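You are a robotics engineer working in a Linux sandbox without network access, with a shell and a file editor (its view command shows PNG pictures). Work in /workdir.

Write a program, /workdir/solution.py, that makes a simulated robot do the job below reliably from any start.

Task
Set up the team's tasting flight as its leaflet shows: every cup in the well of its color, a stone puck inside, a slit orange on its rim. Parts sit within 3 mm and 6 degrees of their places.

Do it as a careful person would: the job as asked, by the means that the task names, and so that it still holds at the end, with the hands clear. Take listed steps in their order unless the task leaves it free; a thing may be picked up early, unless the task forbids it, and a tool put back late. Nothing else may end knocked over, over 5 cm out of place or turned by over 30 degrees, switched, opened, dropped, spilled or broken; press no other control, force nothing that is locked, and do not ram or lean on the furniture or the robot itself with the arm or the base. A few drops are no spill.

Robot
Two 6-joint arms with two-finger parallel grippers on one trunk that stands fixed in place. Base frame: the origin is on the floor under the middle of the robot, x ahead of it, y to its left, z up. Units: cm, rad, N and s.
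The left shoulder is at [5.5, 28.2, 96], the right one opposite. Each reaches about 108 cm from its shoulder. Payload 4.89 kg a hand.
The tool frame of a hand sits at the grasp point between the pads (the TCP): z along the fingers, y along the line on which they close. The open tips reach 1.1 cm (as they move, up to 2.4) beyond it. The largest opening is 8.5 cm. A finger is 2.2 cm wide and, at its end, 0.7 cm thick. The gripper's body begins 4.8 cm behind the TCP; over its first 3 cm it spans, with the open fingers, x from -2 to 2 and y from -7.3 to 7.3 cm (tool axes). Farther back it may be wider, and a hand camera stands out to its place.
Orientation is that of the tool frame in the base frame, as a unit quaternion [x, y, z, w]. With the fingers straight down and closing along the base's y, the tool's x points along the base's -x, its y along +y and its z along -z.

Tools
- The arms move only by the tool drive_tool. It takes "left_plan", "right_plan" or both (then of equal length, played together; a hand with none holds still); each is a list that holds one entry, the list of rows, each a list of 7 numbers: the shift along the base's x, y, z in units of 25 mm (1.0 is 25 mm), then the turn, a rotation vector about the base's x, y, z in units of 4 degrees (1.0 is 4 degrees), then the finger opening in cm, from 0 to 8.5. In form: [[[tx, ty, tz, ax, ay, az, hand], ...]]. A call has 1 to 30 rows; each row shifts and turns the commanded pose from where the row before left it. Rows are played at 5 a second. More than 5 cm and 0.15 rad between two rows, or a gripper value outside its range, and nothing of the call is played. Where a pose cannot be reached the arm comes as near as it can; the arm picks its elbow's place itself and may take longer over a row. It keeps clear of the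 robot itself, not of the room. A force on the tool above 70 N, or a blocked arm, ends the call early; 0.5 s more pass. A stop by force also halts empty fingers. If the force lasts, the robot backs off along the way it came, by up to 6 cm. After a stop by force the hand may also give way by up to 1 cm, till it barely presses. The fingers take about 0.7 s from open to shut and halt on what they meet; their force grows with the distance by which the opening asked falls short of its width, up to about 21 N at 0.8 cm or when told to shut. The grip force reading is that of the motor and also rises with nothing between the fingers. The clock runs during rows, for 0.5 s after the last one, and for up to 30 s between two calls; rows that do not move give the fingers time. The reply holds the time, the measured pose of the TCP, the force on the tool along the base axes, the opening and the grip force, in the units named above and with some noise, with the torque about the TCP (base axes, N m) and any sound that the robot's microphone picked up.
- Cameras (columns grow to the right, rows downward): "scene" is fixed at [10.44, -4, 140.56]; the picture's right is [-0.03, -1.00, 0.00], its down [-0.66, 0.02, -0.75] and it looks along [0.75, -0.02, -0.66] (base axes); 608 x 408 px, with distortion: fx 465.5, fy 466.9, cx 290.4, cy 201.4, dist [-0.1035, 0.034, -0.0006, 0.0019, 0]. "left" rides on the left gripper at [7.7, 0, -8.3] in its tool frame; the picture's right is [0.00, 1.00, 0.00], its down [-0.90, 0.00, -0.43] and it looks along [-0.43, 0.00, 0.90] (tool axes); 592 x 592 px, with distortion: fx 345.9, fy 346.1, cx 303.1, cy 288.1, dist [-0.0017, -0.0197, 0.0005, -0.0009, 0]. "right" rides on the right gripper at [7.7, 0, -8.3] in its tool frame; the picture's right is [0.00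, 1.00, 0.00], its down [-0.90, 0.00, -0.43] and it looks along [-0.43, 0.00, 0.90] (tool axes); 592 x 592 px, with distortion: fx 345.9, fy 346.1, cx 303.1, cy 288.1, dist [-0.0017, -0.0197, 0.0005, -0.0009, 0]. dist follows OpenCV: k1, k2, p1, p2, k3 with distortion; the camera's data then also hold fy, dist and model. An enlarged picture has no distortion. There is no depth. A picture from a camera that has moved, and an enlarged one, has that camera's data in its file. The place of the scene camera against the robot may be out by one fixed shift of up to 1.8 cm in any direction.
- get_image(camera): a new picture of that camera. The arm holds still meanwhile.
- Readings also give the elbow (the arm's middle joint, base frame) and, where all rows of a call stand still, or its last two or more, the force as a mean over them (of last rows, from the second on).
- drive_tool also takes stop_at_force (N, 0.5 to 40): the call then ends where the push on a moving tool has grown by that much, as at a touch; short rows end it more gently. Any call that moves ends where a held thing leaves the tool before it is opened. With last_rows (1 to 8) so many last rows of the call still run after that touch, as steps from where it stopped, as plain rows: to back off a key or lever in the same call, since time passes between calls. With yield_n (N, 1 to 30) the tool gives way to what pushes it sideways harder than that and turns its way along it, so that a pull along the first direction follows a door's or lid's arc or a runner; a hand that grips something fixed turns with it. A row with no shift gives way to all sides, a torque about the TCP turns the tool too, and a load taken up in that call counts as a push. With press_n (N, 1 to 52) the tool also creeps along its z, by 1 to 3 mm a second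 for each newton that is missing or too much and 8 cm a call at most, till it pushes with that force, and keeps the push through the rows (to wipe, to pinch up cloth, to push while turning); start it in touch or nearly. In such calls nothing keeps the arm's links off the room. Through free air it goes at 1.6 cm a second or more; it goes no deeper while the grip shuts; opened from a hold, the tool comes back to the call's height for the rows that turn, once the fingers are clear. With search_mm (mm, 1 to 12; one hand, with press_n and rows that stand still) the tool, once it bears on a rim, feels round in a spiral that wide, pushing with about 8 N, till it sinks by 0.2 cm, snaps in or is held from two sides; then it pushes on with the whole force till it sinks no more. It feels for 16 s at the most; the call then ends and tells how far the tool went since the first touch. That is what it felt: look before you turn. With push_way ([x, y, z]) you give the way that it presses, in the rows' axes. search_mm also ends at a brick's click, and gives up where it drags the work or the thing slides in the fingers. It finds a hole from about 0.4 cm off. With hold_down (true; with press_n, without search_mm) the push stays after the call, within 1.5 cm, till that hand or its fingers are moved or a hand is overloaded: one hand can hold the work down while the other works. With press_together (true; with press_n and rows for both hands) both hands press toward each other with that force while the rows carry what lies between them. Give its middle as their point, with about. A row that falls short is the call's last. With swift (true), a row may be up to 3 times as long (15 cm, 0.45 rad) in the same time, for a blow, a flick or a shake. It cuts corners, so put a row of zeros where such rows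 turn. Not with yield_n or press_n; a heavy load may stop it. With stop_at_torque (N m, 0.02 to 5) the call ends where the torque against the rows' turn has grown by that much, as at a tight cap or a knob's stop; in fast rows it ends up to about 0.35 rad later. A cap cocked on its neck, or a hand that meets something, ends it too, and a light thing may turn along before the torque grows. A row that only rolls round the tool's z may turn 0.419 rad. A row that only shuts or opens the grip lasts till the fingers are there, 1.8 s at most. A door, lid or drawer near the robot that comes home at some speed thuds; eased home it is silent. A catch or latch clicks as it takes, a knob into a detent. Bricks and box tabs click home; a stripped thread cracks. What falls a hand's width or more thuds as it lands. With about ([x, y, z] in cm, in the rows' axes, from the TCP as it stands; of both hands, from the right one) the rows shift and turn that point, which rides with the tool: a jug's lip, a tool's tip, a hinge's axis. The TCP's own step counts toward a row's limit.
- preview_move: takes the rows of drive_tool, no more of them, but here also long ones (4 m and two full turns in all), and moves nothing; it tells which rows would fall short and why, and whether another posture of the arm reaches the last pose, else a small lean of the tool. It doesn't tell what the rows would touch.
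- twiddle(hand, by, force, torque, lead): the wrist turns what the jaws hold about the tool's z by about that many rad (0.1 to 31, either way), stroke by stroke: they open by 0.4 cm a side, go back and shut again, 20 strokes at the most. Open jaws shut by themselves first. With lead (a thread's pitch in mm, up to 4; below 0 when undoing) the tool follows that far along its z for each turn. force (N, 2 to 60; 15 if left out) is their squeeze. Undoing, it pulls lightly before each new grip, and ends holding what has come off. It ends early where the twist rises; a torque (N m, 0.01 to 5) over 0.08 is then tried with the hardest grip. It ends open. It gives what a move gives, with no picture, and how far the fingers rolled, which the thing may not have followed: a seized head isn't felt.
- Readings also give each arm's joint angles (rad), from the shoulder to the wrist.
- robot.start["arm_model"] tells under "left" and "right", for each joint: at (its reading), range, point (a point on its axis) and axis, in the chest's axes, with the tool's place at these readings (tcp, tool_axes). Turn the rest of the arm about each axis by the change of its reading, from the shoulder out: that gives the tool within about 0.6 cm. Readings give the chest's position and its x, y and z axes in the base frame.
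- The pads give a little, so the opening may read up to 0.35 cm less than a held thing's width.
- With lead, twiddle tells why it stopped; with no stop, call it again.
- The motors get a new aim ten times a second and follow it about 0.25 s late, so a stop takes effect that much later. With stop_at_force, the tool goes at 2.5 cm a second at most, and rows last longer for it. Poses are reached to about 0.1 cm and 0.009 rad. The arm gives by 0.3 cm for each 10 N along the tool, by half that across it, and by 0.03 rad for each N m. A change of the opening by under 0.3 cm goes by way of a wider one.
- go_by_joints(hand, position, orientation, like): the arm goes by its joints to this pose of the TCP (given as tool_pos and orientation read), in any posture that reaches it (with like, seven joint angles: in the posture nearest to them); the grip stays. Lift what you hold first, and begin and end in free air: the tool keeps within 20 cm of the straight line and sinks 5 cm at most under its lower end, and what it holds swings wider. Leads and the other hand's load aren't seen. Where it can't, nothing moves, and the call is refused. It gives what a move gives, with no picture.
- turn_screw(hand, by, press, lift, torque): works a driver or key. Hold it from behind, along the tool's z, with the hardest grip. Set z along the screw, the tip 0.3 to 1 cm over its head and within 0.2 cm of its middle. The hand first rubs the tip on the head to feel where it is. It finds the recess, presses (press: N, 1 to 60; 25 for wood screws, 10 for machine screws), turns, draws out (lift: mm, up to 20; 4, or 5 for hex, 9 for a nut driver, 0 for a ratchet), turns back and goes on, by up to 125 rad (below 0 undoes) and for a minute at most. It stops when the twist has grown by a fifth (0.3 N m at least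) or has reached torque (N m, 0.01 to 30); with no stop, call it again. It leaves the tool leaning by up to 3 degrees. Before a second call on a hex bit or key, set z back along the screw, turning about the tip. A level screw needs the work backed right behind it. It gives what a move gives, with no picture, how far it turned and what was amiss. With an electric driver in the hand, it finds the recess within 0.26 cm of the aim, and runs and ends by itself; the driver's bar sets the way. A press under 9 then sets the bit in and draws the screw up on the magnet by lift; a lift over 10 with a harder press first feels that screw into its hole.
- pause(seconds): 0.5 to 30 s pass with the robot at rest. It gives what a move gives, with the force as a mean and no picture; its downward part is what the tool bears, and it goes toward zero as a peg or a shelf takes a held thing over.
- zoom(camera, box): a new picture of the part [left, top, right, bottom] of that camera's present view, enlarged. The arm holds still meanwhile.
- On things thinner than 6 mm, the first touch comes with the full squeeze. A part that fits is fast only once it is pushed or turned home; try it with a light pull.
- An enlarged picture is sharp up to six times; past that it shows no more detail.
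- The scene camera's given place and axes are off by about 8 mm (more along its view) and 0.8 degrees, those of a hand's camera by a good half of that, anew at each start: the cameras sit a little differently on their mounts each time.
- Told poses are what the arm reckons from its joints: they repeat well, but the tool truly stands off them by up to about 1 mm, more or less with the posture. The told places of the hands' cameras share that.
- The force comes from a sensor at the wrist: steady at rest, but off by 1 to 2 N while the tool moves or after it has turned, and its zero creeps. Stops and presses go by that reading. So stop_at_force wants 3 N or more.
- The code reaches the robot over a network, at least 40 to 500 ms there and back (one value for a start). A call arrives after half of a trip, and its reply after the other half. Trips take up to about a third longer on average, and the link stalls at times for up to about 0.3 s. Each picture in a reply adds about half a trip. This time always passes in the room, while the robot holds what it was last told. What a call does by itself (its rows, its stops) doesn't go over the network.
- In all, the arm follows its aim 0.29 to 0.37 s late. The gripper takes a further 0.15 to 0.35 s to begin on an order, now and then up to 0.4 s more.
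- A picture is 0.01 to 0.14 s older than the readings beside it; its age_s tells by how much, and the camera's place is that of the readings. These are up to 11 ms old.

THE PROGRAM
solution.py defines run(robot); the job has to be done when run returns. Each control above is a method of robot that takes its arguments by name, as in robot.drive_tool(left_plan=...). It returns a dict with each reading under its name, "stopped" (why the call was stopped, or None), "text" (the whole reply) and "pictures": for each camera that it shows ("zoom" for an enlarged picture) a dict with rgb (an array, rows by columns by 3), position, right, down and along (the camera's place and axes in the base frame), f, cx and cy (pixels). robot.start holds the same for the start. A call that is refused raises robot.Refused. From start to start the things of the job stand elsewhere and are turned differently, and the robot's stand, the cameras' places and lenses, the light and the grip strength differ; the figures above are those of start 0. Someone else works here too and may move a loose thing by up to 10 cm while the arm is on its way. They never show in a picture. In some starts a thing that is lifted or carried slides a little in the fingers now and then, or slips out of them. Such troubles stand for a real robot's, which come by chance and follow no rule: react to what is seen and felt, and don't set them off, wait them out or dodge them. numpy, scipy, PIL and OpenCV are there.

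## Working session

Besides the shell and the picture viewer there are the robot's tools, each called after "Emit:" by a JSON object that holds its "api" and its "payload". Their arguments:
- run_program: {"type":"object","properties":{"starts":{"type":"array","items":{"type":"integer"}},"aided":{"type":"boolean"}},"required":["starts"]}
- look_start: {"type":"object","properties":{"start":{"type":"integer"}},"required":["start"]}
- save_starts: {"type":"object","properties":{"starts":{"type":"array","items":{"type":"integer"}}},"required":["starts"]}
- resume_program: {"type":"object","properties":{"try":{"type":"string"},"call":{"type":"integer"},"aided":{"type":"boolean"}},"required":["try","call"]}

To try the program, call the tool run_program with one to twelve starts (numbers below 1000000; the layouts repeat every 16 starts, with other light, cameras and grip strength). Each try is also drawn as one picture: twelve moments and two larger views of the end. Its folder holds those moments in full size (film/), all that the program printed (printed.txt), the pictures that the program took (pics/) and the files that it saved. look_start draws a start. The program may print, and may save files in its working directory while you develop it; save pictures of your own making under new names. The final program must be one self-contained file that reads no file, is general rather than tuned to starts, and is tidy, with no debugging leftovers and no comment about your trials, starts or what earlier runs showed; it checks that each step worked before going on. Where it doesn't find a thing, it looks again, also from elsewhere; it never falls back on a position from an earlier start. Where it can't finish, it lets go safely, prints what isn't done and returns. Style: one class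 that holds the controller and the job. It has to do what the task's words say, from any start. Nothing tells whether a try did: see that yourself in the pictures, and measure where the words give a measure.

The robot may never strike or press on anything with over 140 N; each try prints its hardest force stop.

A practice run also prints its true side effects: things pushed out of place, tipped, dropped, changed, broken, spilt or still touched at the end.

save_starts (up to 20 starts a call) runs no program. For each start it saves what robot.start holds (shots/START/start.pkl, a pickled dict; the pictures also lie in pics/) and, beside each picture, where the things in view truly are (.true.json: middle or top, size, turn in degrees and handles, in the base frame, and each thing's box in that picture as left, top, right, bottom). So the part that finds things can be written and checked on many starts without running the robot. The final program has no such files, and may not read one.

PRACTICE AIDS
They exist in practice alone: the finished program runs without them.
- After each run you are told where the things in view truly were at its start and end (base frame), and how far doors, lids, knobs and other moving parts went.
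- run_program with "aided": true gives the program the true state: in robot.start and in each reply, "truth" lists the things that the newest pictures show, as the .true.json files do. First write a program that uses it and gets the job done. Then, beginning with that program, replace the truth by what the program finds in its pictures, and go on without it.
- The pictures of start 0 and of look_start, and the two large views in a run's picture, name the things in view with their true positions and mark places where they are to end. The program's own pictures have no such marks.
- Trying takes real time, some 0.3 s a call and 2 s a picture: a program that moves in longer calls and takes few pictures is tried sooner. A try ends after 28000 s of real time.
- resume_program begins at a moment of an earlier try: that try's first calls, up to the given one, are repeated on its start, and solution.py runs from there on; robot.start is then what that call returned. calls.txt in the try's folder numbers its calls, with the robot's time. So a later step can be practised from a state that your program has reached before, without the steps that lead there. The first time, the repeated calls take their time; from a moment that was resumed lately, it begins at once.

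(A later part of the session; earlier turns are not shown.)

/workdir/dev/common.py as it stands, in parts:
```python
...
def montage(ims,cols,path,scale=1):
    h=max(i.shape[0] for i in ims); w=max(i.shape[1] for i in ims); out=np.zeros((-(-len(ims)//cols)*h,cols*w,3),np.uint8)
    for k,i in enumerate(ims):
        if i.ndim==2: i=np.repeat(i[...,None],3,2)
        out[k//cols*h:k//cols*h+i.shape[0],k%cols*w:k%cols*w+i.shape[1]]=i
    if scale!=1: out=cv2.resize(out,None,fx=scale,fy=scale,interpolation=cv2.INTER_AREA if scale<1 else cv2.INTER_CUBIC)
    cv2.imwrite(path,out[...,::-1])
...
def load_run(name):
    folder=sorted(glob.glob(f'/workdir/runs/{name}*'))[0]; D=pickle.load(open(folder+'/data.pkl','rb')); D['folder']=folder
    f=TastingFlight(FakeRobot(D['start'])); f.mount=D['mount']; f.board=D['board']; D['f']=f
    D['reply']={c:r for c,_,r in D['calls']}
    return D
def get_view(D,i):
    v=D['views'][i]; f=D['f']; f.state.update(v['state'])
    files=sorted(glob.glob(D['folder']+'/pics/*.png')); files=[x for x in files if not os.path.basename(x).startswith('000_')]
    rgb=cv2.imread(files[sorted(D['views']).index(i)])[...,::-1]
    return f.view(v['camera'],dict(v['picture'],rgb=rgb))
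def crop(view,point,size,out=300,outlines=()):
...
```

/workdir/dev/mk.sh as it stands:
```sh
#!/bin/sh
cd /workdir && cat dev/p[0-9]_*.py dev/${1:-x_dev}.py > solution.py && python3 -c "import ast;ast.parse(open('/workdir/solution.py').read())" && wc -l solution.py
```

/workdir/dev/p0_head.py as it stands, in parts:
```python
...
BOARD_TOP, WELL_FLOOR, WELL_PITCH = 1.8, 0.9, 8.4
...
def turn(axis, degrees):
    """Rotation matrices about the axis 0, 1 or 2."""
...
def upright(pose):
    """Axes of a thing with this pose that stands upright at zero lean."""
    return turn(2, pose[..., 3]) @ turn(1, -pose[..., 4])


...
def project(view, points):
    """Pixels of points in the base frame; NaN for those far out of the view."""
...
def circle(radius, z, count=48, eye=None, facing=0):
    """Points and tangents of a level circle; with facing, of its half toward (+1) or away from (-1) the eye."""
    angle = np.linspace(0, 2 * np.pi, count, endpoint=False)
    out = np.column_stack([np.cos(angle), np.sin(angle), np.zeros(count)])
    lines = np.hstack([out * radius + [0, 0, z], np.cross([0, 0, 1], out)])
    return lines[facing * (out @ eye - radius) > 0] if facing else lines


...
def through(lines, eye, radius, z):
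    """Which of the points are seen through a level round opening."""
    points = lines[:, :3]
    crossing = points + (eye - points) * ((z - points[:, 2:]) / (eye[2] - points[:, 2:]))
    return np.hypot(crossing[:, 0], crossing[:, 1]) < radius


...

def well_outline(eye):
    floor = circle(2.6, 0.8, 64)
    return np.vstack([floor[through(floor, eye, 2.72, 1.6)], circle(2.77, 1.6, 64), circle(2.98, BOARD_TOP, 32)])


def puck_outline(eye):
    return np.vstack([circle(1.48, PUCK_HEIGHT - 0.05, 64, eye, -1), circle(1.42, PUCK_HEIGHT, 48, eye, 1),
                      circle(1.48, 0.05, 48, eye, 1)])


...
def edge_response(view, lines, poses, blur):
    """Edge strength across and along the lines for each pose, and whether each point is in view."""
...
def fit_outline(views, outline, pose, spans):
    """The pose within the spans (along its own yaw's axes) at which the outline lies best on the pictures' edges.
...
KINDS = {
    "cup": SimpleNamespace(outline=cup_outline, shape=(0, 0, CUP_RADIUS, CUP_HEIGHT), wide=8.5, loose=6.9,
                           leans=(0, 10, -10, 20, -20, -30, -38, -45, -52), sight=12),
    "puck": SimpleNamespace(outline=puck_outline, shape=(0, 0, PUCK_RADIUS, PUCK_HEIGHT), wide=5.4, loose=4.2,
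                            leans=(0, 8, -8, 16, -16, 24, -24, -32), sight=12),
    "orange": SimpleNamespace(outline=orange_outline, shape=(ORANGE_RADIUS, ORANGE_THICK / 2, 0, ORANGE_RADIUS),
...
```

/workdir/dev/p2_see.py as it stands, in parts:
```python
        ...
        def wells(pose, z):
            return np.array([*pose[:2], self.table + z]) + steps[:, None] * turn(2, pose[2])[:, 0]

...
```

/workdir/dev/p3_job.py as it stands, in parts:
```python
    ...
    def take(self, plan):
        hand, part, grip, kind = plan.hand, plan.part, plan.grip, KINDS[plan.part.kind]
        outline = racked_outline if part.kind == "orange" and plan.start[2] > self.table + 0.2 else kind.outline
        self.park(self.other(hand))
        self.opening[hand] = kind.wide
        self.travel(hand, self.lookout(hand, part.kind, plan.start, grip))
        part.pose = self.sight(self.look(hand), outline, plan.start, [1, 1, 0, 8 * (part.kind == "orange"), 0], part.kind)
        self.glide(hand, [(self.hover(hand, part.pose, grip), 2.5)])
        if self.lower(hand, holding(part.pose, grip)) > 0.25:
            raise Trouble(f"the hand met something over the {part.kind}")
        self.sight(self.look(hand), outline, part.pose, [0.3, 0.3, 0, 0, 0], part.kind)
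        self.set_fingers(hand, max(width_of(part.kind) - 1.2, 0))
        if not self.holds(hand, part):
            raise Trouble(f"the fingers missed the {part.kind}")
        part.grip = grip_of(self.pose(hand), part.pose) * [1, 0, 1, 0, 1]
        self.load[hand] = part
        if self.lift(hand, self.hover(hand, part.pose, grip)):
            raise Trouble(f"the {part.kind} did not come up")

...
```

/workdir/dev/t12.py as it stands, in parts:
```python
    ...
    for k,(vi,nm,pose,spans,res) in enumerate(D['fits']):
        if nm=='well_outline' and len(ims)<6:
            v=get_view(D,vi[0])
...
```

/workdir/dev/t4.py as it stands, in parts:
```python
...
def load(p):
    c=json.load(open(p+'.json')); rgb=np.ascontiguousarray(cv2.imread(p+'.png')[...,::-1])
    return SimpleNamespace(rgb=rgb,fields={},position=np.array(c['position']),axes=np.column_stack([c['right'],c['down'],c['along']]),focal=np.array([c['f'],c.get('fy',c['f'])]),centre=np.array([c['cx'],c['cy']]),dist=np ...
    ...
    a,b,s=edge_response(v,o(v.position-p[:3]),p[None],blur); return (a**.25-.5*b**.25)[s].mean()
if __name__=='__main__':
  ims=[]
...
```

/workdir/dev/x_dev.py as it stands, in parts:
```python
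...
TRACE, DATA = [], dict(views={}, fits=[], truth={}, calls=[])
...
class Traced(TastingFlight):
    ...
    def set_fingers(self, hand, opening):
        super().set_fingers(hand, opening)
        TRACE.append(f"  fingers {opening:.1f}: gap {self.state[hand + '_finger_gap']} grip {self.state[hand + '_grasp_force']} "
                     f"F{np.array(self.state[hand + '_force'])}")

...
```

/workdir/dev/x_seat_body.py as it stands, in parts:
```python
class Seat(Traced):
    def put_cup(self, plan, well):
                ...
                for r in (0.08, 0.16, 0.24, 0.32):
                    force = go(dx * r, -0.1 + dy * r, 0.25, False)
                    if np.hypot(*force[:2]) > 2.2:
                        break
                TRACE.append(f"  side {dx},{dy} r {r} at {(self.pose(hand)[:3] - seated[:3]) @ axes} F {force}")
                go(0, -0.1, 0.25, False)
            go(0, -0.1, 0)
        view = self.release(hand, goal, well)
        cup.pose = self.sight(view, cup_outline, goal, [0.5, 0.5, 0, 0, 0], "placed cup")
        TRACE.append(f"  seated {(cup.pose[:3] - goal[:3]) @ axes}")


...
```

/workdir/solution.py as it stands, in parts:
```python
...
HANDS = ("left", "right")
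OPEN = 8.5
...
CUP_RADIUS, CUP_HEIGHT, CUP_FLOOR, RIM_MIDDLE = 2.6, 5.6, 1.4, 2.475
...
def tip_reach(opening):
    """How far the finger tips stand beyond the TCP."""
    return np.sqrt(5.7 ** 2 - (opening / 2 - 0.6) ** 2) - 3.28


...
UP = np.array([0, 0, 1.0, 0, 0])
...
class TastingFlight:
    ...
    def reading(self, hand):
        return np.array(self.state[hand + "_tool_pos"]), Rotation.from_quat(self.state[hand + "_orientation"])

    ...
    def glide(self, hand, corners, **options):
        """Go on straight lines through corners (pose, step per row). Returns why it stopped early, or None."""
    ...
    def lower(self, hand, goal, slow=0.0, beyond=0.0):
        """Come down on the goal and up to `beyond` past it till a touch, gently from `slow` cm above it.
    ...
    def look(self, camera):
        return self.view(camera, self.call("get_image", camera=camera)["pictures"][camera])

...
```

View /workdir/pics/a.png

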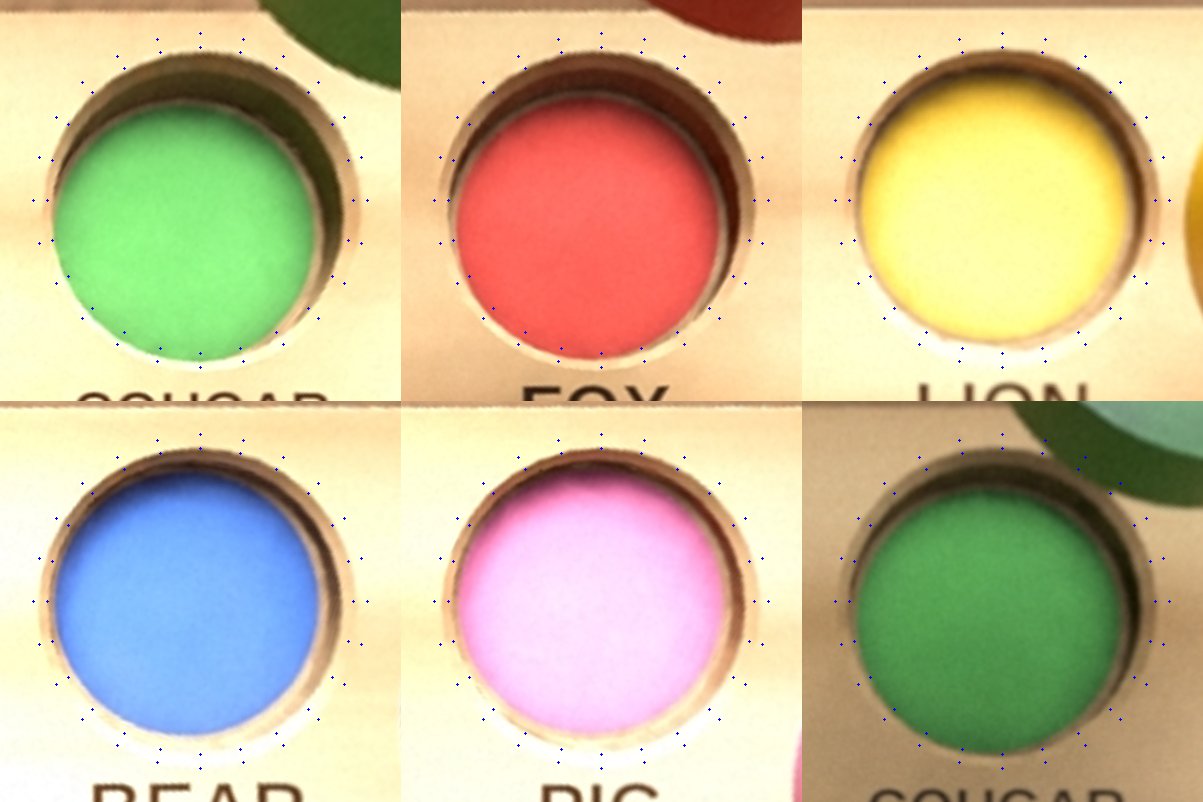

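```bash
cd /workdir; cat > dev/t13.py <<'EOF'
from common import *
import pickle
items=[]
for folder in sorted(glob.glob('/workdir/runs/01[234]_start*')):
    name=os.path.basename(folder)
    try: D=load_run(name+'/') if False else load_run(name) if sorted(glob.glob(f'/workdir/runs/{name}*'))[0]==folder else None
    except Exception as e: print(name,e); continue
    if D is None: continue
    f=D['f']
    for k,(vi,nm,pose,spans,res) in enumerate(D['fits']):
        if nm=='well_outline' and res[1]>0.7:
            v=get_view(D,vi[0]); v.fields={}
            items.append((name,v,res[0],f.board[2]))
print(len(items))
pickle.dump(items,open('/tmp/wells.pkl','wb'))
rs=np.arange(2.3,3.1,0.025); zs=np.arange(0.6,2.1,0.05)
tot=np.zeros((len(zs),len(rs)))
for name,v,p,yaw in items:
    c=p.copy(); c[:3]+=turn(2,yaw)@[-0.02,-0.12,0]
    for i,z in enumerate(zs):
        L=np.vstack([circle(r,z,48) for r in rs])
        a,b,s=edge_response(v,L,c[None],1.0)
        tot[i]+=((a**.25-.5*b**.25)*s).reshape(len(rs),48).mean(1)
tot/=len(items)
print('    ',' '.join(f'{r:4.2f}'[2:] for r in rs))
for z,row in zip(zs,tot): print(f'{z:4.2f}',' '.join(f'{x*10:2.0f}' for x in row))
EOF
cd dev && python3 t13.py
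```

```text
69
     30 32 35 37 40 42 45 47 50 52 55 57 60 62 65 67 70 72 75 77 80 82 85 87 90 92 95 97 00 02 05 07 10
0.60 15 16 17 19 21 22 24 25 25 25 25 24 23 21 20 18 17 16 15 15 14 14 14 14 14 14 14 13 13 12 12 11 11
0.65 15 16 18 19 21 23 24 25 26 26 25 24 22 21 19 18 17 16 15 14 14 14 14 14 14 14 14 13 13 12 12 11 11
0.70 15 17 18 20 21 23 25 26 26 26 25 24 22 21 19 18 17 15 15 14 14 14 14 14 14 14 14 13 13 12 12 11 11
0.75 16 17 18 20 22 23 25 26 26 26 25 24 22 20 19 17 16 15 15 14 14 14 14 14 14 14 14 13 13 12 12 11 11
0.80 16 17 19 20 22 24 25 26 26 26 25 23 22 20 18 17 16 15 14 14 14 14 14 14 14 14 14 13 13 12 12 11 11
0.85 16 17 19 21 23 24 26 26 26 26 25 23 21 20 18 17 16 15 14 14 14 15 15 15 14 14 14 13 13 12 12 11 11
0.90 16 18 19 21 23 24 26 26 26 25 24 23 21 19 18 17 16 15 15 15 15 15 15 15 15 14 14 13 13 12 12 11 11
0.95 16 18 20 21 23 25 26 26 26 25 24 22 20 19 18 16 16 15 15 15 15 15 15 15 15 14 14 13 13 12 12 11 11
1.00 17 18 20 22 23 25 26 26 26 25 23 22 20 19 18 16 16 15 15 15 15 15 15 15 15 14 14 13 13 12 12 11 11
1.05 17 18 20 22 23 24 25 26 25 24 23 21 20 18 17 17 16 16 16 16 15 15 15 15 15 14 14 13 13 12 12 11 10
1.10 17 19 20 22 23 24 25 25 25 24 22 21 19 18 17 17 16 16 16 16 16 16 15 15 15 14 14 13 13 12 11 11 10
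1.15 17 19 20 21 23 24 24 24 24 23 22 20 19 18 18 17 17 17 16 16 16 16 15 15 15 14 14 13 13 12 11 11 10
1.20 18 19 20 21 22 23 24 24 23 22 21 20 19 18 18 18 18 17 17 16 16 16 15 15 15 14 14 13 13 12 11 10  9
1.25 18 19 20 21 22 23 23 23 23 22 21 20 19 19 18 18 18 18 17 17 16 16 15 15 15 14 14 13 13 12 11 10  9
1.30 18 19 20 21 21 22 22 22 22 21 20 20 19 19 19 19 19 18 18 17 16 15 15 15 15 14 14 13 13 12 11 10  9
1.35 18 19 20 20 21 21 21 21 21 21 20 20 19 19 20 20 19 19 18 17 16 15 15 15 15 15 14 13 13 11 10  9  8
1.40 18 19 19 20 20 21 21 21 20 20 20 20 20 20 20 20 20 19 18 17 16 15 15 15 15 15 14 13 12 11 10  9  8
1.45 18 18 19 19 20 20 20 20 20 20 19 20 20 21 21 21 20 19 18 17 16 15 15 15 15 15 14 13 12 11  9  8  7
1.50 18 18 19 19 19 19 19 19 19 19 19 20 21 21 22 21 20 19 18 16 16 15 15 16 16 15 14 13 12 10  9  7  6
1.55 18 18 18 19 19 19 19 19 19 19 20 20 21 22 22 21 20 19 18 16 16 16 16 16 16 15 14 13 11  9  8  7  6
1.60 17 18 18 18 18 18 18 19 19 19 20 21 21 22 22 21 20 19 18 17 16 16 16 16 16 15 14 12 10  9  7  6  5
1.65 17 17 18 18 18 18 18 18 19 19 20 21 21 22 22 21 20 19 18 17 16 16 17 17 16 15 13 12 10  8  6  5  5
1.70 17 17 17 17 18 18 18 18 19 20 20 21 21 21 21 21 20 19 18 17 17 17 17 17 16 15 13 11  9  7  6  5  4
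1.75 17 17 17 17 17 18 18 18 19 20 20 21 21 21 21 20 20 19 18 18 17 17 17 17 15 14 12 10  8  6  5  4  4
1.80 16 17 17 17 17 18 18 19 19 20 20 21 21 21 21 20 20 19 19 18 18 18 17 16 15 13 11  9  7  6  5  4  4
1.85 16 16 17 17 17 18 18 19 19 20 20 21 21 21 20 20 20 19 19 18 18 18 17 16 14 12 10  8  7  5  4  4  4
1.90 16 16 16 17 17 18 18 19 19 20 20 20 20 20 20 20 20 19 19 19 18 18 17 15 13 12 10  8  6  5  4  4  4
1.95 16 16 16 17 17 18 18 19 19 20 20 20 20 20 20 20 20 19 19 18 18 17 16 15 13 11  9  7  6  5  4  4  4
2.00 16 16 16 17 17 18 18 19 19 20 20 20 20 20 20 20 20 19 19 18 17 17 15 14 12 10  8  7  6  5  4  4  4
2.05 16 16 16 17 17 18 18 19 19 20 20 20 20 20 20 20 19 19 18 18 17 16 15 13 12 10  8  7  6  5  4  4  4
```

```bash
cd /workdir; python3 - <<'EOF'
import re
s=open('dev/p0_head.py').read()
old=s[s.index("def well_outline"):s.index("def puck_outline")]
new='''def well_outline(eye):
    floor = circle(2.49, WELL_FLOOR, 96)
    return np.vstack([floor[through(floor, eye, 2.6, 1.6)], circle(2.64, 1.6, 64), circle(2.83, BOARD_TOP, 48)])


'''
open('dev/p0_head.py','w').write(s.replace(old,new))
EOF
cat > dev/t14.py <<'EOF'
from common import *
items=pickle.load(open('/tmp/wells.pkl','rb'))
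ds=[]
for name,v,p,yaw in items:
    q,share,seen=fit_outline([v],well_outline,p,[1,1,0,0,0]); d=(q-p)[:3]@turn(2,yaw); ds.append([*d[:2],share])
    if name.startswith('014'): print(name,d,round(share,2))
ds=np.array(ds); print(ds.mean(0),ds.std(0),ds.min(0))
EOF
cd dev; python3 t14.py
```

```text
014_start0 [ 0.04 -0.16  0.  ] 0.96
014_start0 [-0.09 -0.19  0.  ] 0.94
014_start0 [ 0.01 -0.14  0.  ] 0.96
014_start0 [-0.03 -0.11  0.  ] 0.97
014_start0 [ 0.   -0.11  0.  ] 0.96
014_start22 [-0.08 -0.06  0.  ] 0.96
014_start22 [-0.04 -0.17  0.  ] 0.91
[-0.02 -0.14  0.95] [0.05 0.03 0.02] [-0.13 -0.2   0.89]
```

```bash
cd /workdir
python3 - <<'EOF'
s=open('/workdir/dev/common.py').read()
s=s.replace("folder=sorted(glob.glob(f'/workdir/runs/{name}*'))[0];","folder=f'/workdir/runs/{name}' if os.path.isdir(f'/workdir/runs/{name}') else sorted(glob.glob(f'/workdir/runs/{name}*'))[0];")
s+='''
def runs(pat):
    for folder in sorted(glob.glob(f'/workdir/runs/{pat}')):
        if os.path.exists(folder+'/data.pkl'): yield os.path.basename(folder),load_run(os.path.basename(folder))
'''
open('/workdir/dev/common.py','w').write(s)
EOF
cat > dev/t15.py <<'EOF'
from common import *
cups=[];pucks=[]
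for name,D in runs('012_start*'):
    for k,(vi,nm,pose,spans,res) in enumerate(D['fits']):
        if res[1]>0.85 and list(spans[:3])==[1,1,0] and nm in('cup_outline','puck_outline'):
            v=get_view(D,vi[0]); (cups if nm[0]=='c' else pucks).append((name,v,res[0]))
print(len(cups),len(pucks))
pickle.dump((cups,pucks),open('/tmp/cp.pkl','wb'))
def scan(items,rs,zs,facing):
    tot=np.zeros((len(zs),len(rs)))
    for name,v,p in items:
        eye=(v.position-p[:3])@upright(p)
        for i,z in enumerate(zs):
            Ls=[circle(r,z,48) for r in rs]
            m=np.ones(48,bool) if not facing else facing*(Ls[0][:,:2]@eye[:2]/np.linalg.norm(eye[:2])/rs[0])>0.3
            a,b,s=edge_response(v,np.vstack(Ls),p[None],1.0)
            tot[i]+=((a**.25-.5*b**.25)*s).reshape(len(rs),48)[:,m].mean(1)
    tot/=len(items)
    print('facing',facing); print('    ',' '.join(f'{r:4.2f}'[2:] for r in rs))
    for z,row in zip(zs,tot): print(f'{z:4.2f}',' '.join(f'{x*10:2.0f}' for x in row))
if __name__=='__main__':
    scan(pucks,np.arange(1.3,1.66,0.025),np.arange(1.35,1.76,0.05),-1)
    scan(pucks,np.arange(1.3,1.66,0.025),np.arange(1.35,1.76,0.05),1)
    scan(pucks,np.arange(1.3,1.66,0.025),np.arange(-0.1,0.26,0.05),1)
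    scan(cups,np.arange(2.2,2.76,0.025),np.arange(5.2,5.8,0.05),0)
EOF
cd dev; python3 t15.py
```

```text
55 42
facing -1
     30 32 35 37 40 42 45 47 50 52 55 57 60 62 65
1.35  5  7  9 12 15 18 20 22 23 24 23 22 19 17 14
1.40  5  8 10 13 16 19 21 23 24 24 23 21 18 15 12
1.45  6  9 12 15 18 20 22 23 24 23 22 19 17 14 11
1.50  8 10 13 16 19 21 23 24 24 23 21 18 15 12 10
1.55  9 12 15 18 20 22 23 24 23 22 19 17 14 11  8
1.60 10 13 16 19 21 23 24 24 23 21 18 15 12  9  7
1.65 12 15 17 20 22 23 24 23 22 19 17 14 11  8  6
1.70 13 16 19 21 23 24 24 23 21 18 15 12  9  7  5
1.75 14 17 20 22 23 24 23 22 19 17 14 11  8  6  5
facing 1
     30 32 35 37 40 42 45 47 50 52 55 57 60 62 65
1.35 13 16 18 20 20 19 18 16 15 14 14 14 14 13 11
1.40 12 15 18 20 20 20 18 17 15 14 14 14 14 13 12
1.45 12 15 18 20 20 20 19 17 15 14 14 14 14 13 12
1.50 11 14 17 19 20 20 19 17 16 15 14 14 13 13 12
1.55 10 14 17 19 20 20 19 18 16 15 14 14 13 13 12
1.60 10 13 16 19 20 20 19 18 16 15 14 13 13 13 12
1.65  9 13 16 18 20 20 20 18 17 15 14 13 13 13 12
1.70  9 12 15 18 20 20 20 19 17 15 14 13 13 12 12
1.75  8 11 15 18 20 20 20 19 17 16 14 13 13 12 12
facing 1
     30 32 35 37 40 42 45 47 50 52 55 57 60 62 65
-0.10 15 14 14 14 14 15 16 16 16 14 13 11 10  9  9
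-0.05 15 15 14 14 14 15 16 16 16 15 13 12 10  9  9
0.00 16 15 14 14 14 15 16 16 16 15 13 12 10  9  9
0.05 16 15 14 14 14 15 16 16 16 15 14 12 10  9  9
0.10 16 15 14 14 14 15 16 16 16 15 14 12 11  9  9
0.15 16 16 15 14 14 15 16 16 16 15 14 12 11 10  9
0.20 17 16 15 14 14 14 15 16 16 16 14 12 11 10  9
0.25 17 16 15 14 14 14 15 16 16 16 14 13 11 10  9
facing 0
     20 23 25 27 30 32 35 37 40 42 45 47 50 52 55 57 60 62 65 67 70 72 75
5.20 12 14 17 19 21 22 23 23 23 23 22 23 23 23 23 23 24 24 24 23 21 20 18
5.25 13 16 18 20 21 22 23 23 23 22 22 22 22 23 23 24 25 25 24 23 21 19 17
5.30 14 17 19 21 22 23 23 23 23 22 22 22 22 23 24 25 26 26 25 23 21 18 16
5.35 15 18 20 22 23 23 23 23 23 22 21 21 22 23 25 26 27 26 25 23 20 18 15
5.40 16 19 21 23 23 24 24 23 22 21 20 20 22 24 26 27 28 27 25 23 20 16 14
5.45 17 20 22 23 24 24 24 23 22 20 18 20 23 26 27 28 28 27 25 22 19 15 12
5.50 17 20 22 24 25 25 24 23 20 18 17 20 24 27 29 29 28 27 24 21 17 14 11
5.55 18 20 23 25 26 25 24 22 19 16 17 21 25 28 30 30 28 26 23 19 16 12  9
5.60 18 21 23 25 26 25 23 21 18 16 18 22 26 29 30 30 28 25 21 17 14 11  8
5.65 19 21 23 25 25 24 22 19 17 17 19 23 26 29 30 29 26 23 19 16 13 10  8
5.70 19 21 23 24 24 23 21 19 18 19 21 24 26 28 28 27 25 21 18 14 11  9  7
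5.75 20 21 22 23 23 21 20 19 19 20 22 24 26 27 27 25 23 20 17 13 11  9  7
```

```bash
cd /workdir; cat > dev/t16.py <<'EOF'
from common import *
NAME={'cup_outline':('cup',2.8),'puck_outline':('puck',0.8),'orange_outline':('orange',1.35)}
held=[]
for name,D in runs('01[12]_start*'):
    for k,(vi,nm,pose,spans,res) in enumerate(D['fits']):
        if list(spans[:3])==[1,0,1.2] or (len(spans)==5 and spans[1]==0 and spans[0]>0):
            kind,h=NAME[nm]; T=D['truth'].get(vi[0]) or []
            c=pose[:3]+upright(pose)[:,2]*h
            T=[t for t in T if kind in t['name']]
            if not T: continue
            t=min(T,key=lambda t:np.linalg.norm(np.array(t['centre'])-c))
            d=(np.array(t['centre'])-c)@turn(2,pose[3]); fd=(res[0]-pose); fd[:3]=(res[0][:3]+upright(res[0])[:,2]*h-c)@turn(2,pose[3])
            v=get_view(D,vi[0]); hp=D['f'].pose(v.camera)
            held.append((name,vi[0],kind,v,pose,hp,d,t['tilt']))
            if np.linalg.norm(d)>0.25 or t['tilt']>1 or np.linalg.norm(fd[:3])>0.35: print(name[4:],vi[0],kind,'lean',round(hp[4]),'true',d,t['tilt'],'fit',fd,round(res[1],2))
print(len(held)); pickle.dump(held,open('/tmp/held.pkl','wb'))
EOF
cd dev; python3 t16.py
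```

```text
start1 50 cup lean -45 true [ 0.07  0.12 -2.03] 2 fit [ 0.09  0.   -1.44  0.    0.81] 0.95
start1 54 cup lean -46 true [-0.11  0.05 -0.56] 1 fit [-0.19 -0.   -0.67  0.    0.69] 0.99
start1 66 cup lean -45 true [-0.01  0.09 -0.02] 0 fit [-0.32 -0.   -0.85  0.    1.31] 0.95
start1 70 cup lean -46 true [0.28 0.13 0.83] 1 fit [-0.   -0.   -0.02  0.   -0.06] 0.92
start10 219 puck lean 0 true [-0.01 -0.01 -0.35] 0 fit [ 0.02 -0.   -0.49  0.   -0.81] 1.0
start10 222 puck lean 1 true [-0.01  0.03  0.14] 0 fit [-0.18  0.    0.37  0.    1.69] 0.98
start10 235 puck lean -8 true [ 0.2  -0.   -0.03] 0 fit [-0.31  0.    0.53  0.   21.56] 0.98
start10 238 puck lean -30 true [ 0.33 -0.   -0.66] 22 fit [ 0.04  0.   -0.07  0.    3.5 ] 1.0
start10 295 orange lean 0 true [-0.03  0.14  0.06] 1 fit [ 0.51  0.   -1.18  0.    0.  ] 0.9
start15 215 puck lean -5 true [-0.02 -0.02  0.16] 5 fit [-0.17  0.    0.37  0.    1.19] 0.91
start15 256 orange lean 0 true [ 0.09 -0.02 -0.02] 2 fit [ 0.03 -0.    0.04  0.    0.  ] 0.93
start15 274 orange lean 0 true [ 0.13 -0.04 -0.02] 0 fit [ 0.47  0.   -1.01  0.    0.  ] 0.9
start18 220 orange lean 0 true [ 0.11 -0.04  0.06] 0 fit [ 0.49 -0.   -1.2   0.    0.  ] 0.9
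start22 234 orange lean 0 true [-0.02 -0.04  0.05] 1 fit [ 0.27 -0.   -0.86  0.    0.  ] 0.76
start28 133 puck lean 0 true [-0.08  0.08  0.28] 0 fit [ 0.08 -0.   -0.09  0.    0.56] 0.82
start28 186 puck lean -4 true [0.   0.05 0.12] 5 fit [-0.19  0.    0.45  0.   -3.97] 0.9
start28 205 orange lean 0 true [ 0.09 -0.   -0.05] 1 fit [ 0.49 -0.   -1.23  0.    0.  ] 0.91
start28 208 orange lean 0 true [-0.45 -0.03  1.26] 1 fit [ 0.35 -0.   -0.85  0.    0.  ] 0.83
start3 33 cup lean -45 true [-0.07 -0.06  0.  ] 0 fit [-0.27  0.   -0.85  0.    0.38] 0.94
start3 37 cup lean -45 true [ 0.14 -0.03  0.84] 0 fit [-0.   -0.    0.02  0.    0.25] 0.93
start3 65 cup lean -29 true [-0.1  -0.06  0.13] 0 fit [-0.24  0.    0.67  0.   -0.38] 0.91
start7 219 orange lean 0 true [ 0.17  0.01 -0.05] 1 fit [ 0.54  0.   -1.17  0.    0.  ] 0.85
start7 230 orange lean 0 true [-0.43 -0.07  1.22] 0 fit [-0.15 -0.    0.37  0.    0.  ] 0.85
204
```

```bash
cd /workdir; cat > dev/t17.py <<'EOF'
from common import *
held=pickle.load(open('/tmp/held.pkl','rb'))
want=[('012_start1',50),('012_start1',66),('012_start3',33),('012_start3',65),('012_start10',295),('012_start28',205),('012_start7',219),('012_start22',234),('012_start10',219),('012_start10',235),('012_start15',215),('012_start28',133)]
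ims=[]
for name,i,kind,v,pose,hp,d,tilt in held:
    if (name,i) in want:
        p=pose.copy(); p[:3]+=turn(2,pose[3])@d
        size={'cup':9,'puck':5,'orange':8}[kind]
        im=crop(v,p+[0,0,{'cup':3,'puck':.8,'orange':1.3}[kind],0,0],size,330)
        L=KINDS[kind].outline((v.position-p[:3])@upright(p))
        u0=project(v,(p+[0,0,{'cup':3,'puck':.8,'orange':1.3}[kind],0,0])[:3]); k=330/(v.focal[0]/np.linalg.norm(v.position-(p+[0,0,{'cup':3,'puck':.8,'orange':1.3}[kind],0,0])[:3])*size)
        for u in project(v,p[:3]+L[:,:3]@upright(p).T):
            if np.isfinite(u).all(): cv2.circle(im,tuple(np.round((u-u0)*k+165).astype(int)),1,(0,255,255),-1)
        cv2.putText(im,f'{name[4:]} {i}',(3,14),0,.5,(255,255,255),1); ims.append(im)
montage(ims,4,'/workdir/pics/a.png')
EOF
cd dev; python3 t17.py
```

```text
(no output)
```

View /workdir/pics/a.png

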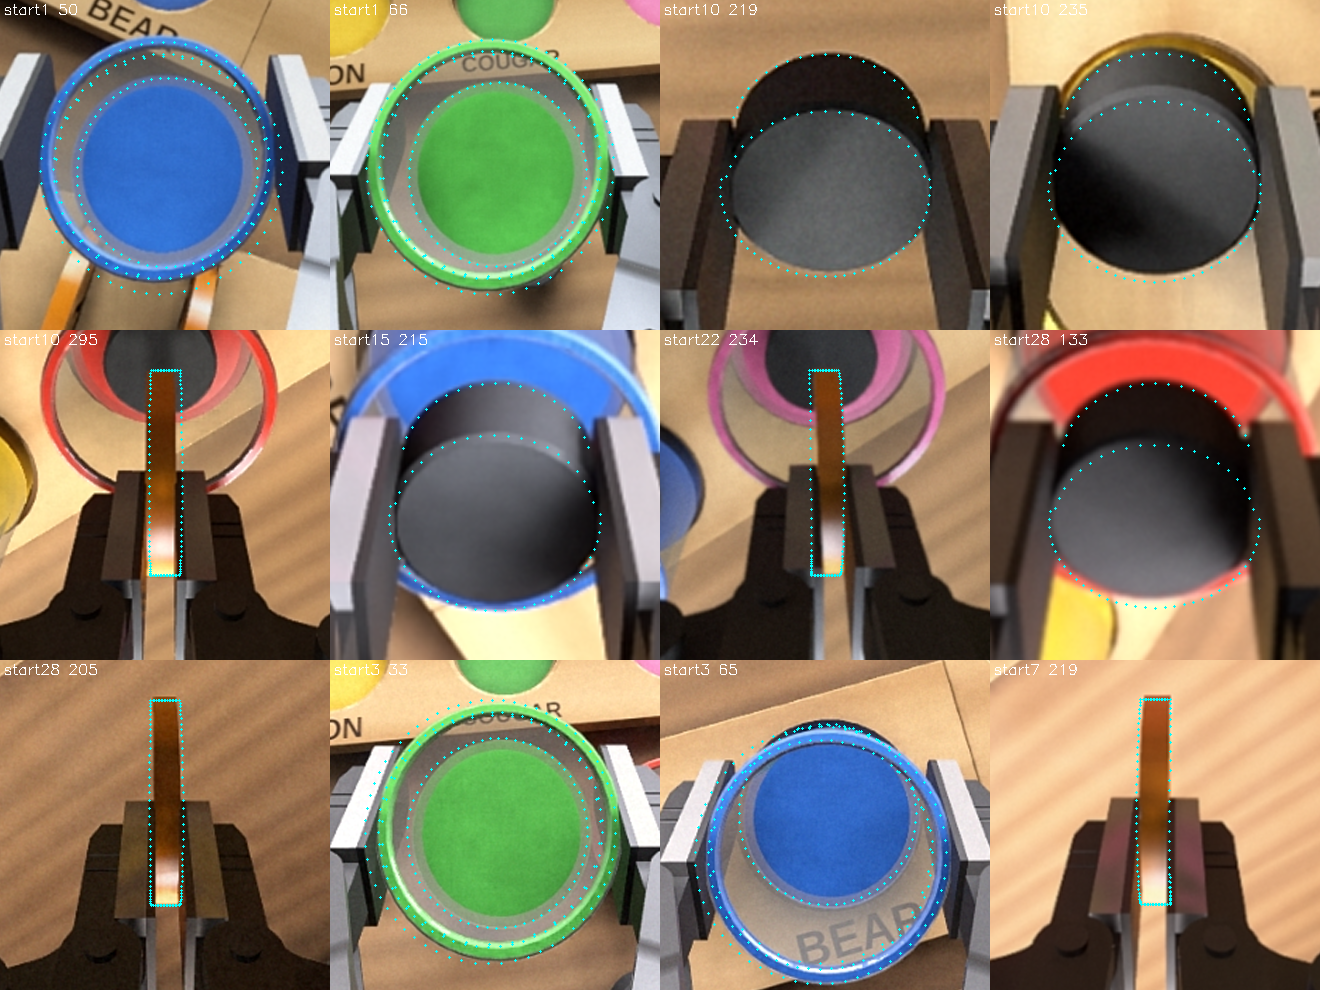

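```bash
cd /workdir; cat > dev/t18.py <<'EOF'
from common import *
cups,pucks=pickle.load(open('/tmp/cp.pkl','rb'))
held=pickle.load(open('/tmp/held.pkl','rb'))
def scan(items,rs,zs,facing):
    tot=np.zeros((len(zs),len(rs)))
    for name,v,p in items:
        eye=(v.position-p[:3])@upright(p)
        for i,z in enumerate(zs):
            Ls=[circle(r,z,48) for r in rs]
            m=np.ones(48,bool) if not facing else facing*(Ls[0][:,:2]@eye[:2]/np.linalg.norm(eye[:2])/rs[0])>0.3
            a,b,s=edge_response(v,np.vstack(Ls),p[None],1.0)
            tot[i]+=((a**.25-.5*b**.25)*s).reshape(len(rs),48)[:,m].mean(1)
    tot/=len(items)
    print('facing',facing); print('    ',' '.join(f'{r:4.2f}'[2:] for r in rs))
    for z,row in zip(zs,tot): print(f'{z:4.2f}',' '.join(f'{x*10:2.0f}' for x in row))
scan(cups,np.arange(2.2,2.7,0.025),np.arange(1.2,1.65,0.1),0)
scan(cups,np.arange(2.4,2.7,0.025),np.arange(-0.1,0.35,0.1),1)
# orange: thickness and radius from table views
ors=[]
for name,D in runs('012_start*'):
    for k,(vi,nm,pose,spans,res) in enumerate(D['fits']):
        if res[1]>0.7 and list(spans[:3])==[1,1,0] and nm=='racked_outline': ors.append((name,get_view(D,vi[0]),res[0]))
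hs=[(name,v,pose) for name,i,kind,v,pose,hp,d,tilt in held if kind=='orange' and np.linalg.norm(d)<0.2]
pickle.dump((ors,hs),open('/tmp/or.pkl','wb'))
for items,o in ((ors,racked_outline),(hs,orange_outline)):
    print(len(items))
    for R in (2.6,2.65,2.7,2.75):
        row=[]
        for T in (0.5,0.54,0.58,0.62,0.66,0.7,0.74):
            ORANGE_RADIUS,ORANGE_THICK=R,T; t=0
            for name,v,p in items:
                P=np.tile(p,(15,1)); P[:,:3]+=np.outer(np.arange(-7,8)*0.015,turn(2,p[3])[:,1])
                a,b,s=edge_response(v,o((v.position-p[:3])@upright(p)),P,1.0); t+=((a**.25-.5*b**.25)*s).mean(1).max()
            row.append(t/len(items))
        print(R,np.array(row))
EOF
cd dev; python3 t18.py; grep -h "fingers 0.0: gap 0\.[3-9]" /workdir/runs/012*/trace.txt | cut -c1-40 | head -5
```

```text
facing 0
     20 23 25 27 30 32 35 37 40 42 45 47 50 52 55 57 60 62 65 67
1.20 13 14 15 15 16 16 16 15 15 14 14 15 16 18 19 20 21 21 21 20
1.30 14 15 16 16 16 16 16 15 14 14 14 15 16 18 20 21 22 22 21 20
1.40 15 16 17 17 17 16 15 14 14 14 14 15 17 18 20 21 22 22 21 20
1.50 16 17 17 17 16 16 15 14 14 14 15 16 17 18 20 21 21 21 20 18
1.60 17 17 17 17 16 16 15 15 15 15 16 16 17 18 19 19 20 19 18 17
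facing 1
     40 42 45 47 50 52 55 57 60 62 65 67 70
-0.10 15 16 18 19 20 20 21 20 20 18 17 15 14
0.00 14 16 17 18 19 20 21 21 20 19 18 16 14
0.10 14 15 16 18 19 20 21 21 21 20 19 17 15
0.20 14 15 16 17 18 20 21 21 21 21 19 18 16
0.30 14 15 15 17 18 19 20 21 21 21 20 18 16
10
2.6 [2.52 2.52 2.52 2.52 2.52 2.52 2.52]
2.65 [2.52 2.52 2.52 2.52 2.52 2.52 2.52]
2.7 [2.52 2.52 2.52 2.52 2.52 2.52 2.52]
2.75 [2.52 2.52 2.52 2.52 2.52 2.52 2.52]
18
2.6 [1.19 1.19 1.19 1.19 1.19 1.19 1.19]
2.65 [1.19 1.19 1.19 1.19 1.19 1.19 1.19]
2.7 [1.19 1.19 1.19 1.19 1.19 1.19 1.19]
2.75 [1.19 1.19 1.19 1.19 1.19 1.19 1.19]
  fingers 0.0: gap 0.69 grip 27.4 F[-0.1
  fingers 0.0: gap 0.69 grip 27.8 F[-0.1
  fingers 0.0: gap 0.69 grip 27.9 F[ 0.1
  fingers 0.0: gap 0.68 grip 26.9 F[-0.2
  fingers 0.0: gap 0.64 grip 26.6 F[ 0.4
```

```bash
cd /workdir; cat > dev/t18.py <<'EOF'
from common import *
import common
ors,hs=pickle.load(open('/tmp/or.pkl','rb'))
for items,o in ((ors,racked_outline),(hs,orange_outline)):
    print(len(items))
    for R in (2.6,2.65,2.7,2.75):
        row=[]
        for T in (0.5,0.54,0.58,0.62,0.66,0.7,0.74):
            common.ORANGE_RADIUS,common.ORANGE_THICK=R,T; t=0
            for name,v,p in items:
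                P=np.tile(p,(15,1)); P[:,:3]+=np.outer(np.arange(-7,8)*0.015,turn(2,p[3])[:,1])
                a,b,s=edge_response(v,o((v.position-p[:3])@upright(p)),P,1.0); t+=((a**.25-.5*b**.25)*s).mean(1).max()
            row.append(t/len(items))
        print(R,np.array(row))
ims=[crop(v,p+[0,0,1.3,0,0],8,400) for n,v,p in ors[:3]]
D=load_run('009_start0')
for vi,nm,pose,spans,res in D['fits'][::-1]:
    if nm=='orange_outline' and spans[1]>0 and len(ims)<6: ims.append(crop(get_view(D,vi[0]),res[0]+[0,0,1.3,0,0],9,400,[(orange_outline,res[0])]))
montage(ims,3,'/workdir/pics/a.png')
EOF
cd dev; python3 t18.py
```

```text
10
2.6 [1.35 1.55 1.76 1.94 2.07 2.15 2.13]
2.65 [1.57 1.77 1.98 2.15 2.28 2.35 2.34]
2.7 [1.75 1.95 2.15 2.32 2.45 2.52 2.5 ]
2.75 [1.68 1.86 2.07 2.23 2.36 2.44 2.43]
18
2.6 [0.84 0.93 1.   1.02 1.01 0.96 0.87]
2.65 [1.   1.1  1.15 1.18 1.17 1.11 1.03]
2.7 [1.09 1.18 1.23 1.25 1.24 1.19 1.1 ]
2.75 [1.   1.08 1.14 1.16 1.14 1.09 1.  ]
```

View /workdir/pics/a.png

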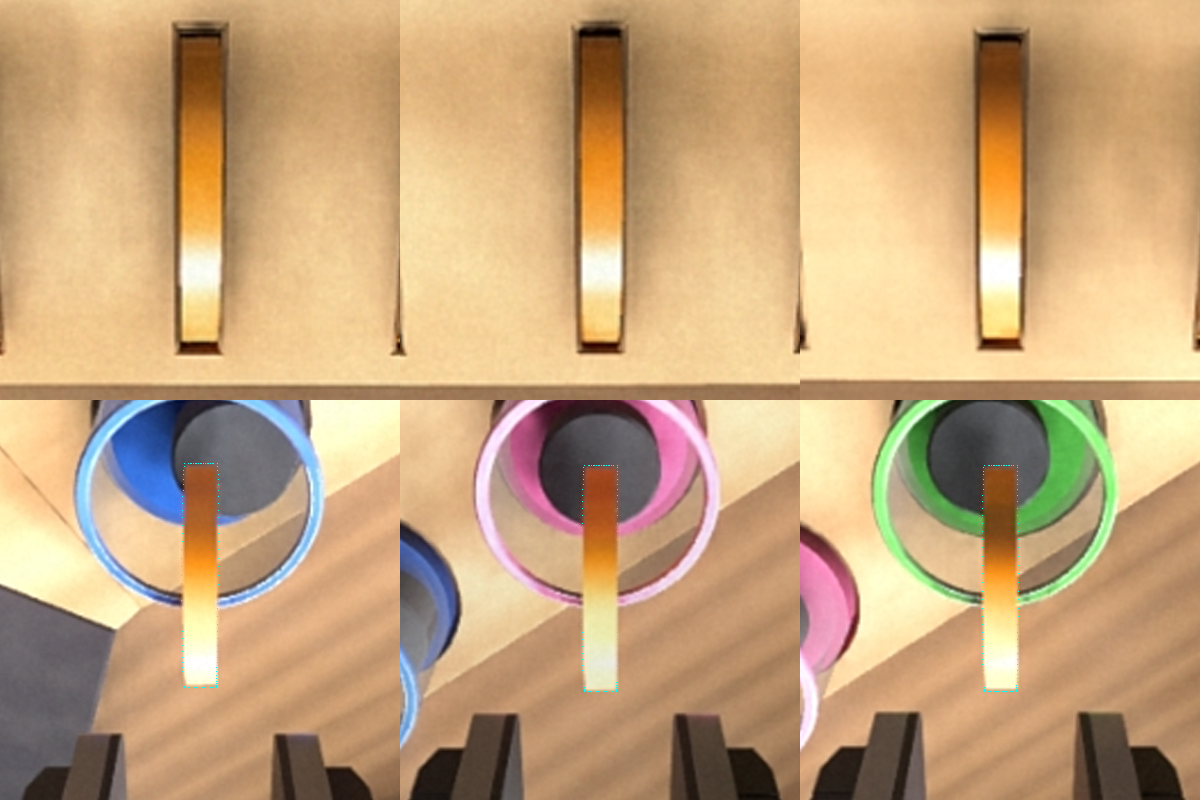

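```bash
cd /workdir; cat > dev/t19.py <<'EOF'
from common import *
ims=[]; n=0; offs=[]
for name,D in runs('01[12]_start*'):
    prev=None
    for k,(vi,nm,pose,spans,res) in enumerate(D['fits']):
        if nm=='puck_outline' and spans[0]==0.95:
            T=[t for t in D['truth'].get(vi[0]) or [] if 'puck' in t['name']]
            t=min(T,key=lambda t:np.linalg.norm(np.array(t['centre'][:2])-pose[:2]))
            first=prev is None or np.linalg.norm(prev[:2]-pose[:2])>1; prev=pose
            if first: offs.append((name[4:],vi[0],np.round((np.array(t['centre'])-pose[:3])@turn(2,pose[3]),1),t['tilt']))
            if t['centre'][2]>77.2 or t['tilt']>1:
                print(name,vi,t['centre'],t['tilt'],t['size']); v=get_view(D,vi[0]); ims.append(crop(v,pose+[0,0,2,0,0],8,400))
for o in offs: print(*o)
montage(ims,3,'/workdir/pics/a.png')
EOF
cd dev; python3 t19.py
```

```text
012_start10 [241] [79.7, -1.0, 77.8] 90 [3.0, 3.0, 1.6]
012_start22 [137] [59.5, -1.4, 77.8] 90 [3.0, 3.0, 1.6]
start10 133 [-0.1 -0.1  0.8] 0
start10 170 [-0.1  0.3  0.8] 0
start10 192 [0.  0.1 0.8] 0
start10 225 [-0.2  0.1  0.8] 0
start10 241 [-0.8  0.1  1.5] 90
start15 131 [0.  0.2 0.8] 0
start15 174 [ 0.  -0.8  0.8] 0
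start15 196 [0.1 0.8 0.8] 0
start15 218 [-0.1 -0.1  0.8] 0
start15 240 [-0.1 -0.1  0.8] 0
start18 133 [ 0.1 -0.   0.8] 0
start18 149 [0.3 0.1 0.8] 0
start18 171 [ 0.2 -0.   0.8] 0
start18 186 [0.3 0.2 0.8] 0
start18 208 [0.2 0.1 0.8] 0
start21 132 [0.1 0.1 0.8] 0
start21 147 [0.  0.  0.8] 0
start22 121 [-0.   0.1  0.8] 0
start22 137 [0.1 0.9 1.5] 90
start22 163 [-0.  -0.3  0.8] 0
start22 185 [0.6 0.5 0.8] 0
start22 207 [ 0.  -0.   0.8] 0
start27 142 [-0.1  0.   0.8] 0
start28 120 [0.  0.  0.8] 0
start28 136 [-0.1  0.1  0.8] 0
start28 159 [ 0.2 -0.1  0.8] 0
start28 174 [ 0.2 -0.1  0.8] 0
start28 189 [-0.4  0.   0.8] 0
start7 122 [-0.   0.   0.8] 0
start7 137 [-0.  -0.   0.8] 0
start7 159 [-0.1 -0.5  0.8] 0
start7 181 [ 0.2 -0.4  0.8] 0
start7 203 [0.  0.1 0.8] 0
start8 130 [-0.1 -0.1  0.8] 0
start8 145 [-0.   0.   0.8] 0
```

View /workdir/pics/a.png

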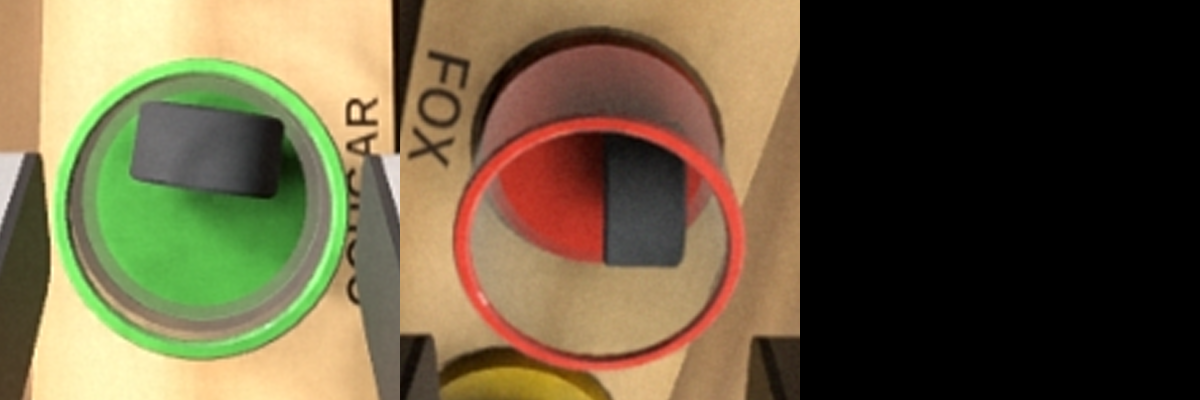

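```bash
cd /workdir; cat > dev/mkres.py <<'EOF'
"""usage: mkres.py TRY CALL BODY : builds solution.py that resumes with the class state of that try"""
import sys,base64,subprocess,pickle
sys.path.insert(0,'/workdir/dev')
from common import *
name,call,body=sys.argv[1],int(sys.argv[2]),sys.argv[3]
D=load_run(name); st={k:v for k,v in D['start'].items() if k not in('truth',)}
st['pictures']={c:{k:v for k,v in p.items() if k!='rgb'} for c,p in st['pictures'].items()}
state={}
for c,_,r in D['calls']:
    if c<=call: state.update(r)
snap=D.get('snap',{}); keys=[k for k in snap if k<=call]
snap=pickle.loads(snap[max(keys)]) if keys else dict(mount=D['mount'],board=D['board'])
blob=base64.b64encode(pickle.dumps(dict(start=st,state=state,snap=snap))).decode()
head=f'''
import base64
SAVED = pickle.loads(base64.b64decode("{blob}"))

def restore(cls, robot):
    flight = cls(SimpleNamespace(start=SAVED["start"]))
    flight.robot = robot
    flight.state.update(SAVED["state"]); flight.state.update(robot.start)
    flight.__dict__.update(SAVED["snap"])
    flight.aim = {{hand: flight.reading(hand) for hand in HANDS}}
    flight.opening = {{hand: min(round(flight.state[hand + "_finger_gap"], 1), OPEN) for hand in HANDS}}
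    return flight

def finish(flight):
    open("trace.txt", "w").write("\\n".join(TRACE) + "\\n")
    DATA.update(mount=flight.mount, board=flight.board, start=SAVED["start"])
    pickle.dump(DATA, open("data.pkl", "wb"))
'''
base=open('/workdir/dev/x_dev.py').read().split('def run(robot)')[0]
open('/workdir/dev/x_res.py','w').write(base+head+open(f'/workdir/dev/{body}.py').read())
subprocess.run(['/workdir/dev/mk.sh','x_res'])
EOF
cat > dev/b_topple.py <<'EOF'

def run(robot):
    f = restore(Traced, robot); hand = "left"
    cup = np.array([58.91, -2.12, 74.9, -30, 0]); Y = np.array([*turn(2, -30)[:, 1], 0, 0])
    def puck(tag):
        f.look(hand)
        t = min((t for t in f.state["truth"] if "puck" in t["name"]), key=lambda t: np.linalg.norm(np.array(t["centre"][:2]) - cup[:2]))
        print(tag, (np.array(t["centre"]) - cup[:3]) @ turn(2, -30), t["tilt"], "hand", (f.pose(hand) - cup)[:3] @ turn(2, -30), np.array(f.state[hand + "_force"]))
    puck("start")
    f.set_fingers(hand, 0.0)
    D = 0.9
    touch = cup + Y * (0.1 + D - 0.7) + UP * (CUP_FLOOR + 3.0 + tip_reach(0))
    f.glide(hand, [(touch + UP * 2.6, 1.5)])
    left = f.lower(hand, touch, 0.6, 0.3); print("left", left)
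    for y in (-0.2, -0.7, -1.2):
        goal = cup + Y * y; goal[2] = f.pose(hand)[2]
        print(f.glide(hand, [(goal, 0.08)], press_n=3.0)); puck(y)
    f.glide(hand, [(f.pose(hand) + UP * 3.6, 0.8)]); puck("lifted")
    touch = cup + Y * -0.4 + UP * (CUP_FLOOR + 1.6 + tip_reach(0))
    f.glide(hand, [(touch + UP * 4.0, 1.5)])
    print("left", f.lower(hand, touch, 2.0, 0.3)); puck("pressed")
    f.glide(hand, [(f.pose(hand) + UP * 3.6, 0.8)]); puck("lifted")
    finish(f)
EOF
python3 dev/mkres.py 012_start22 137 b_topple
```

```text
1290 solution.py
```

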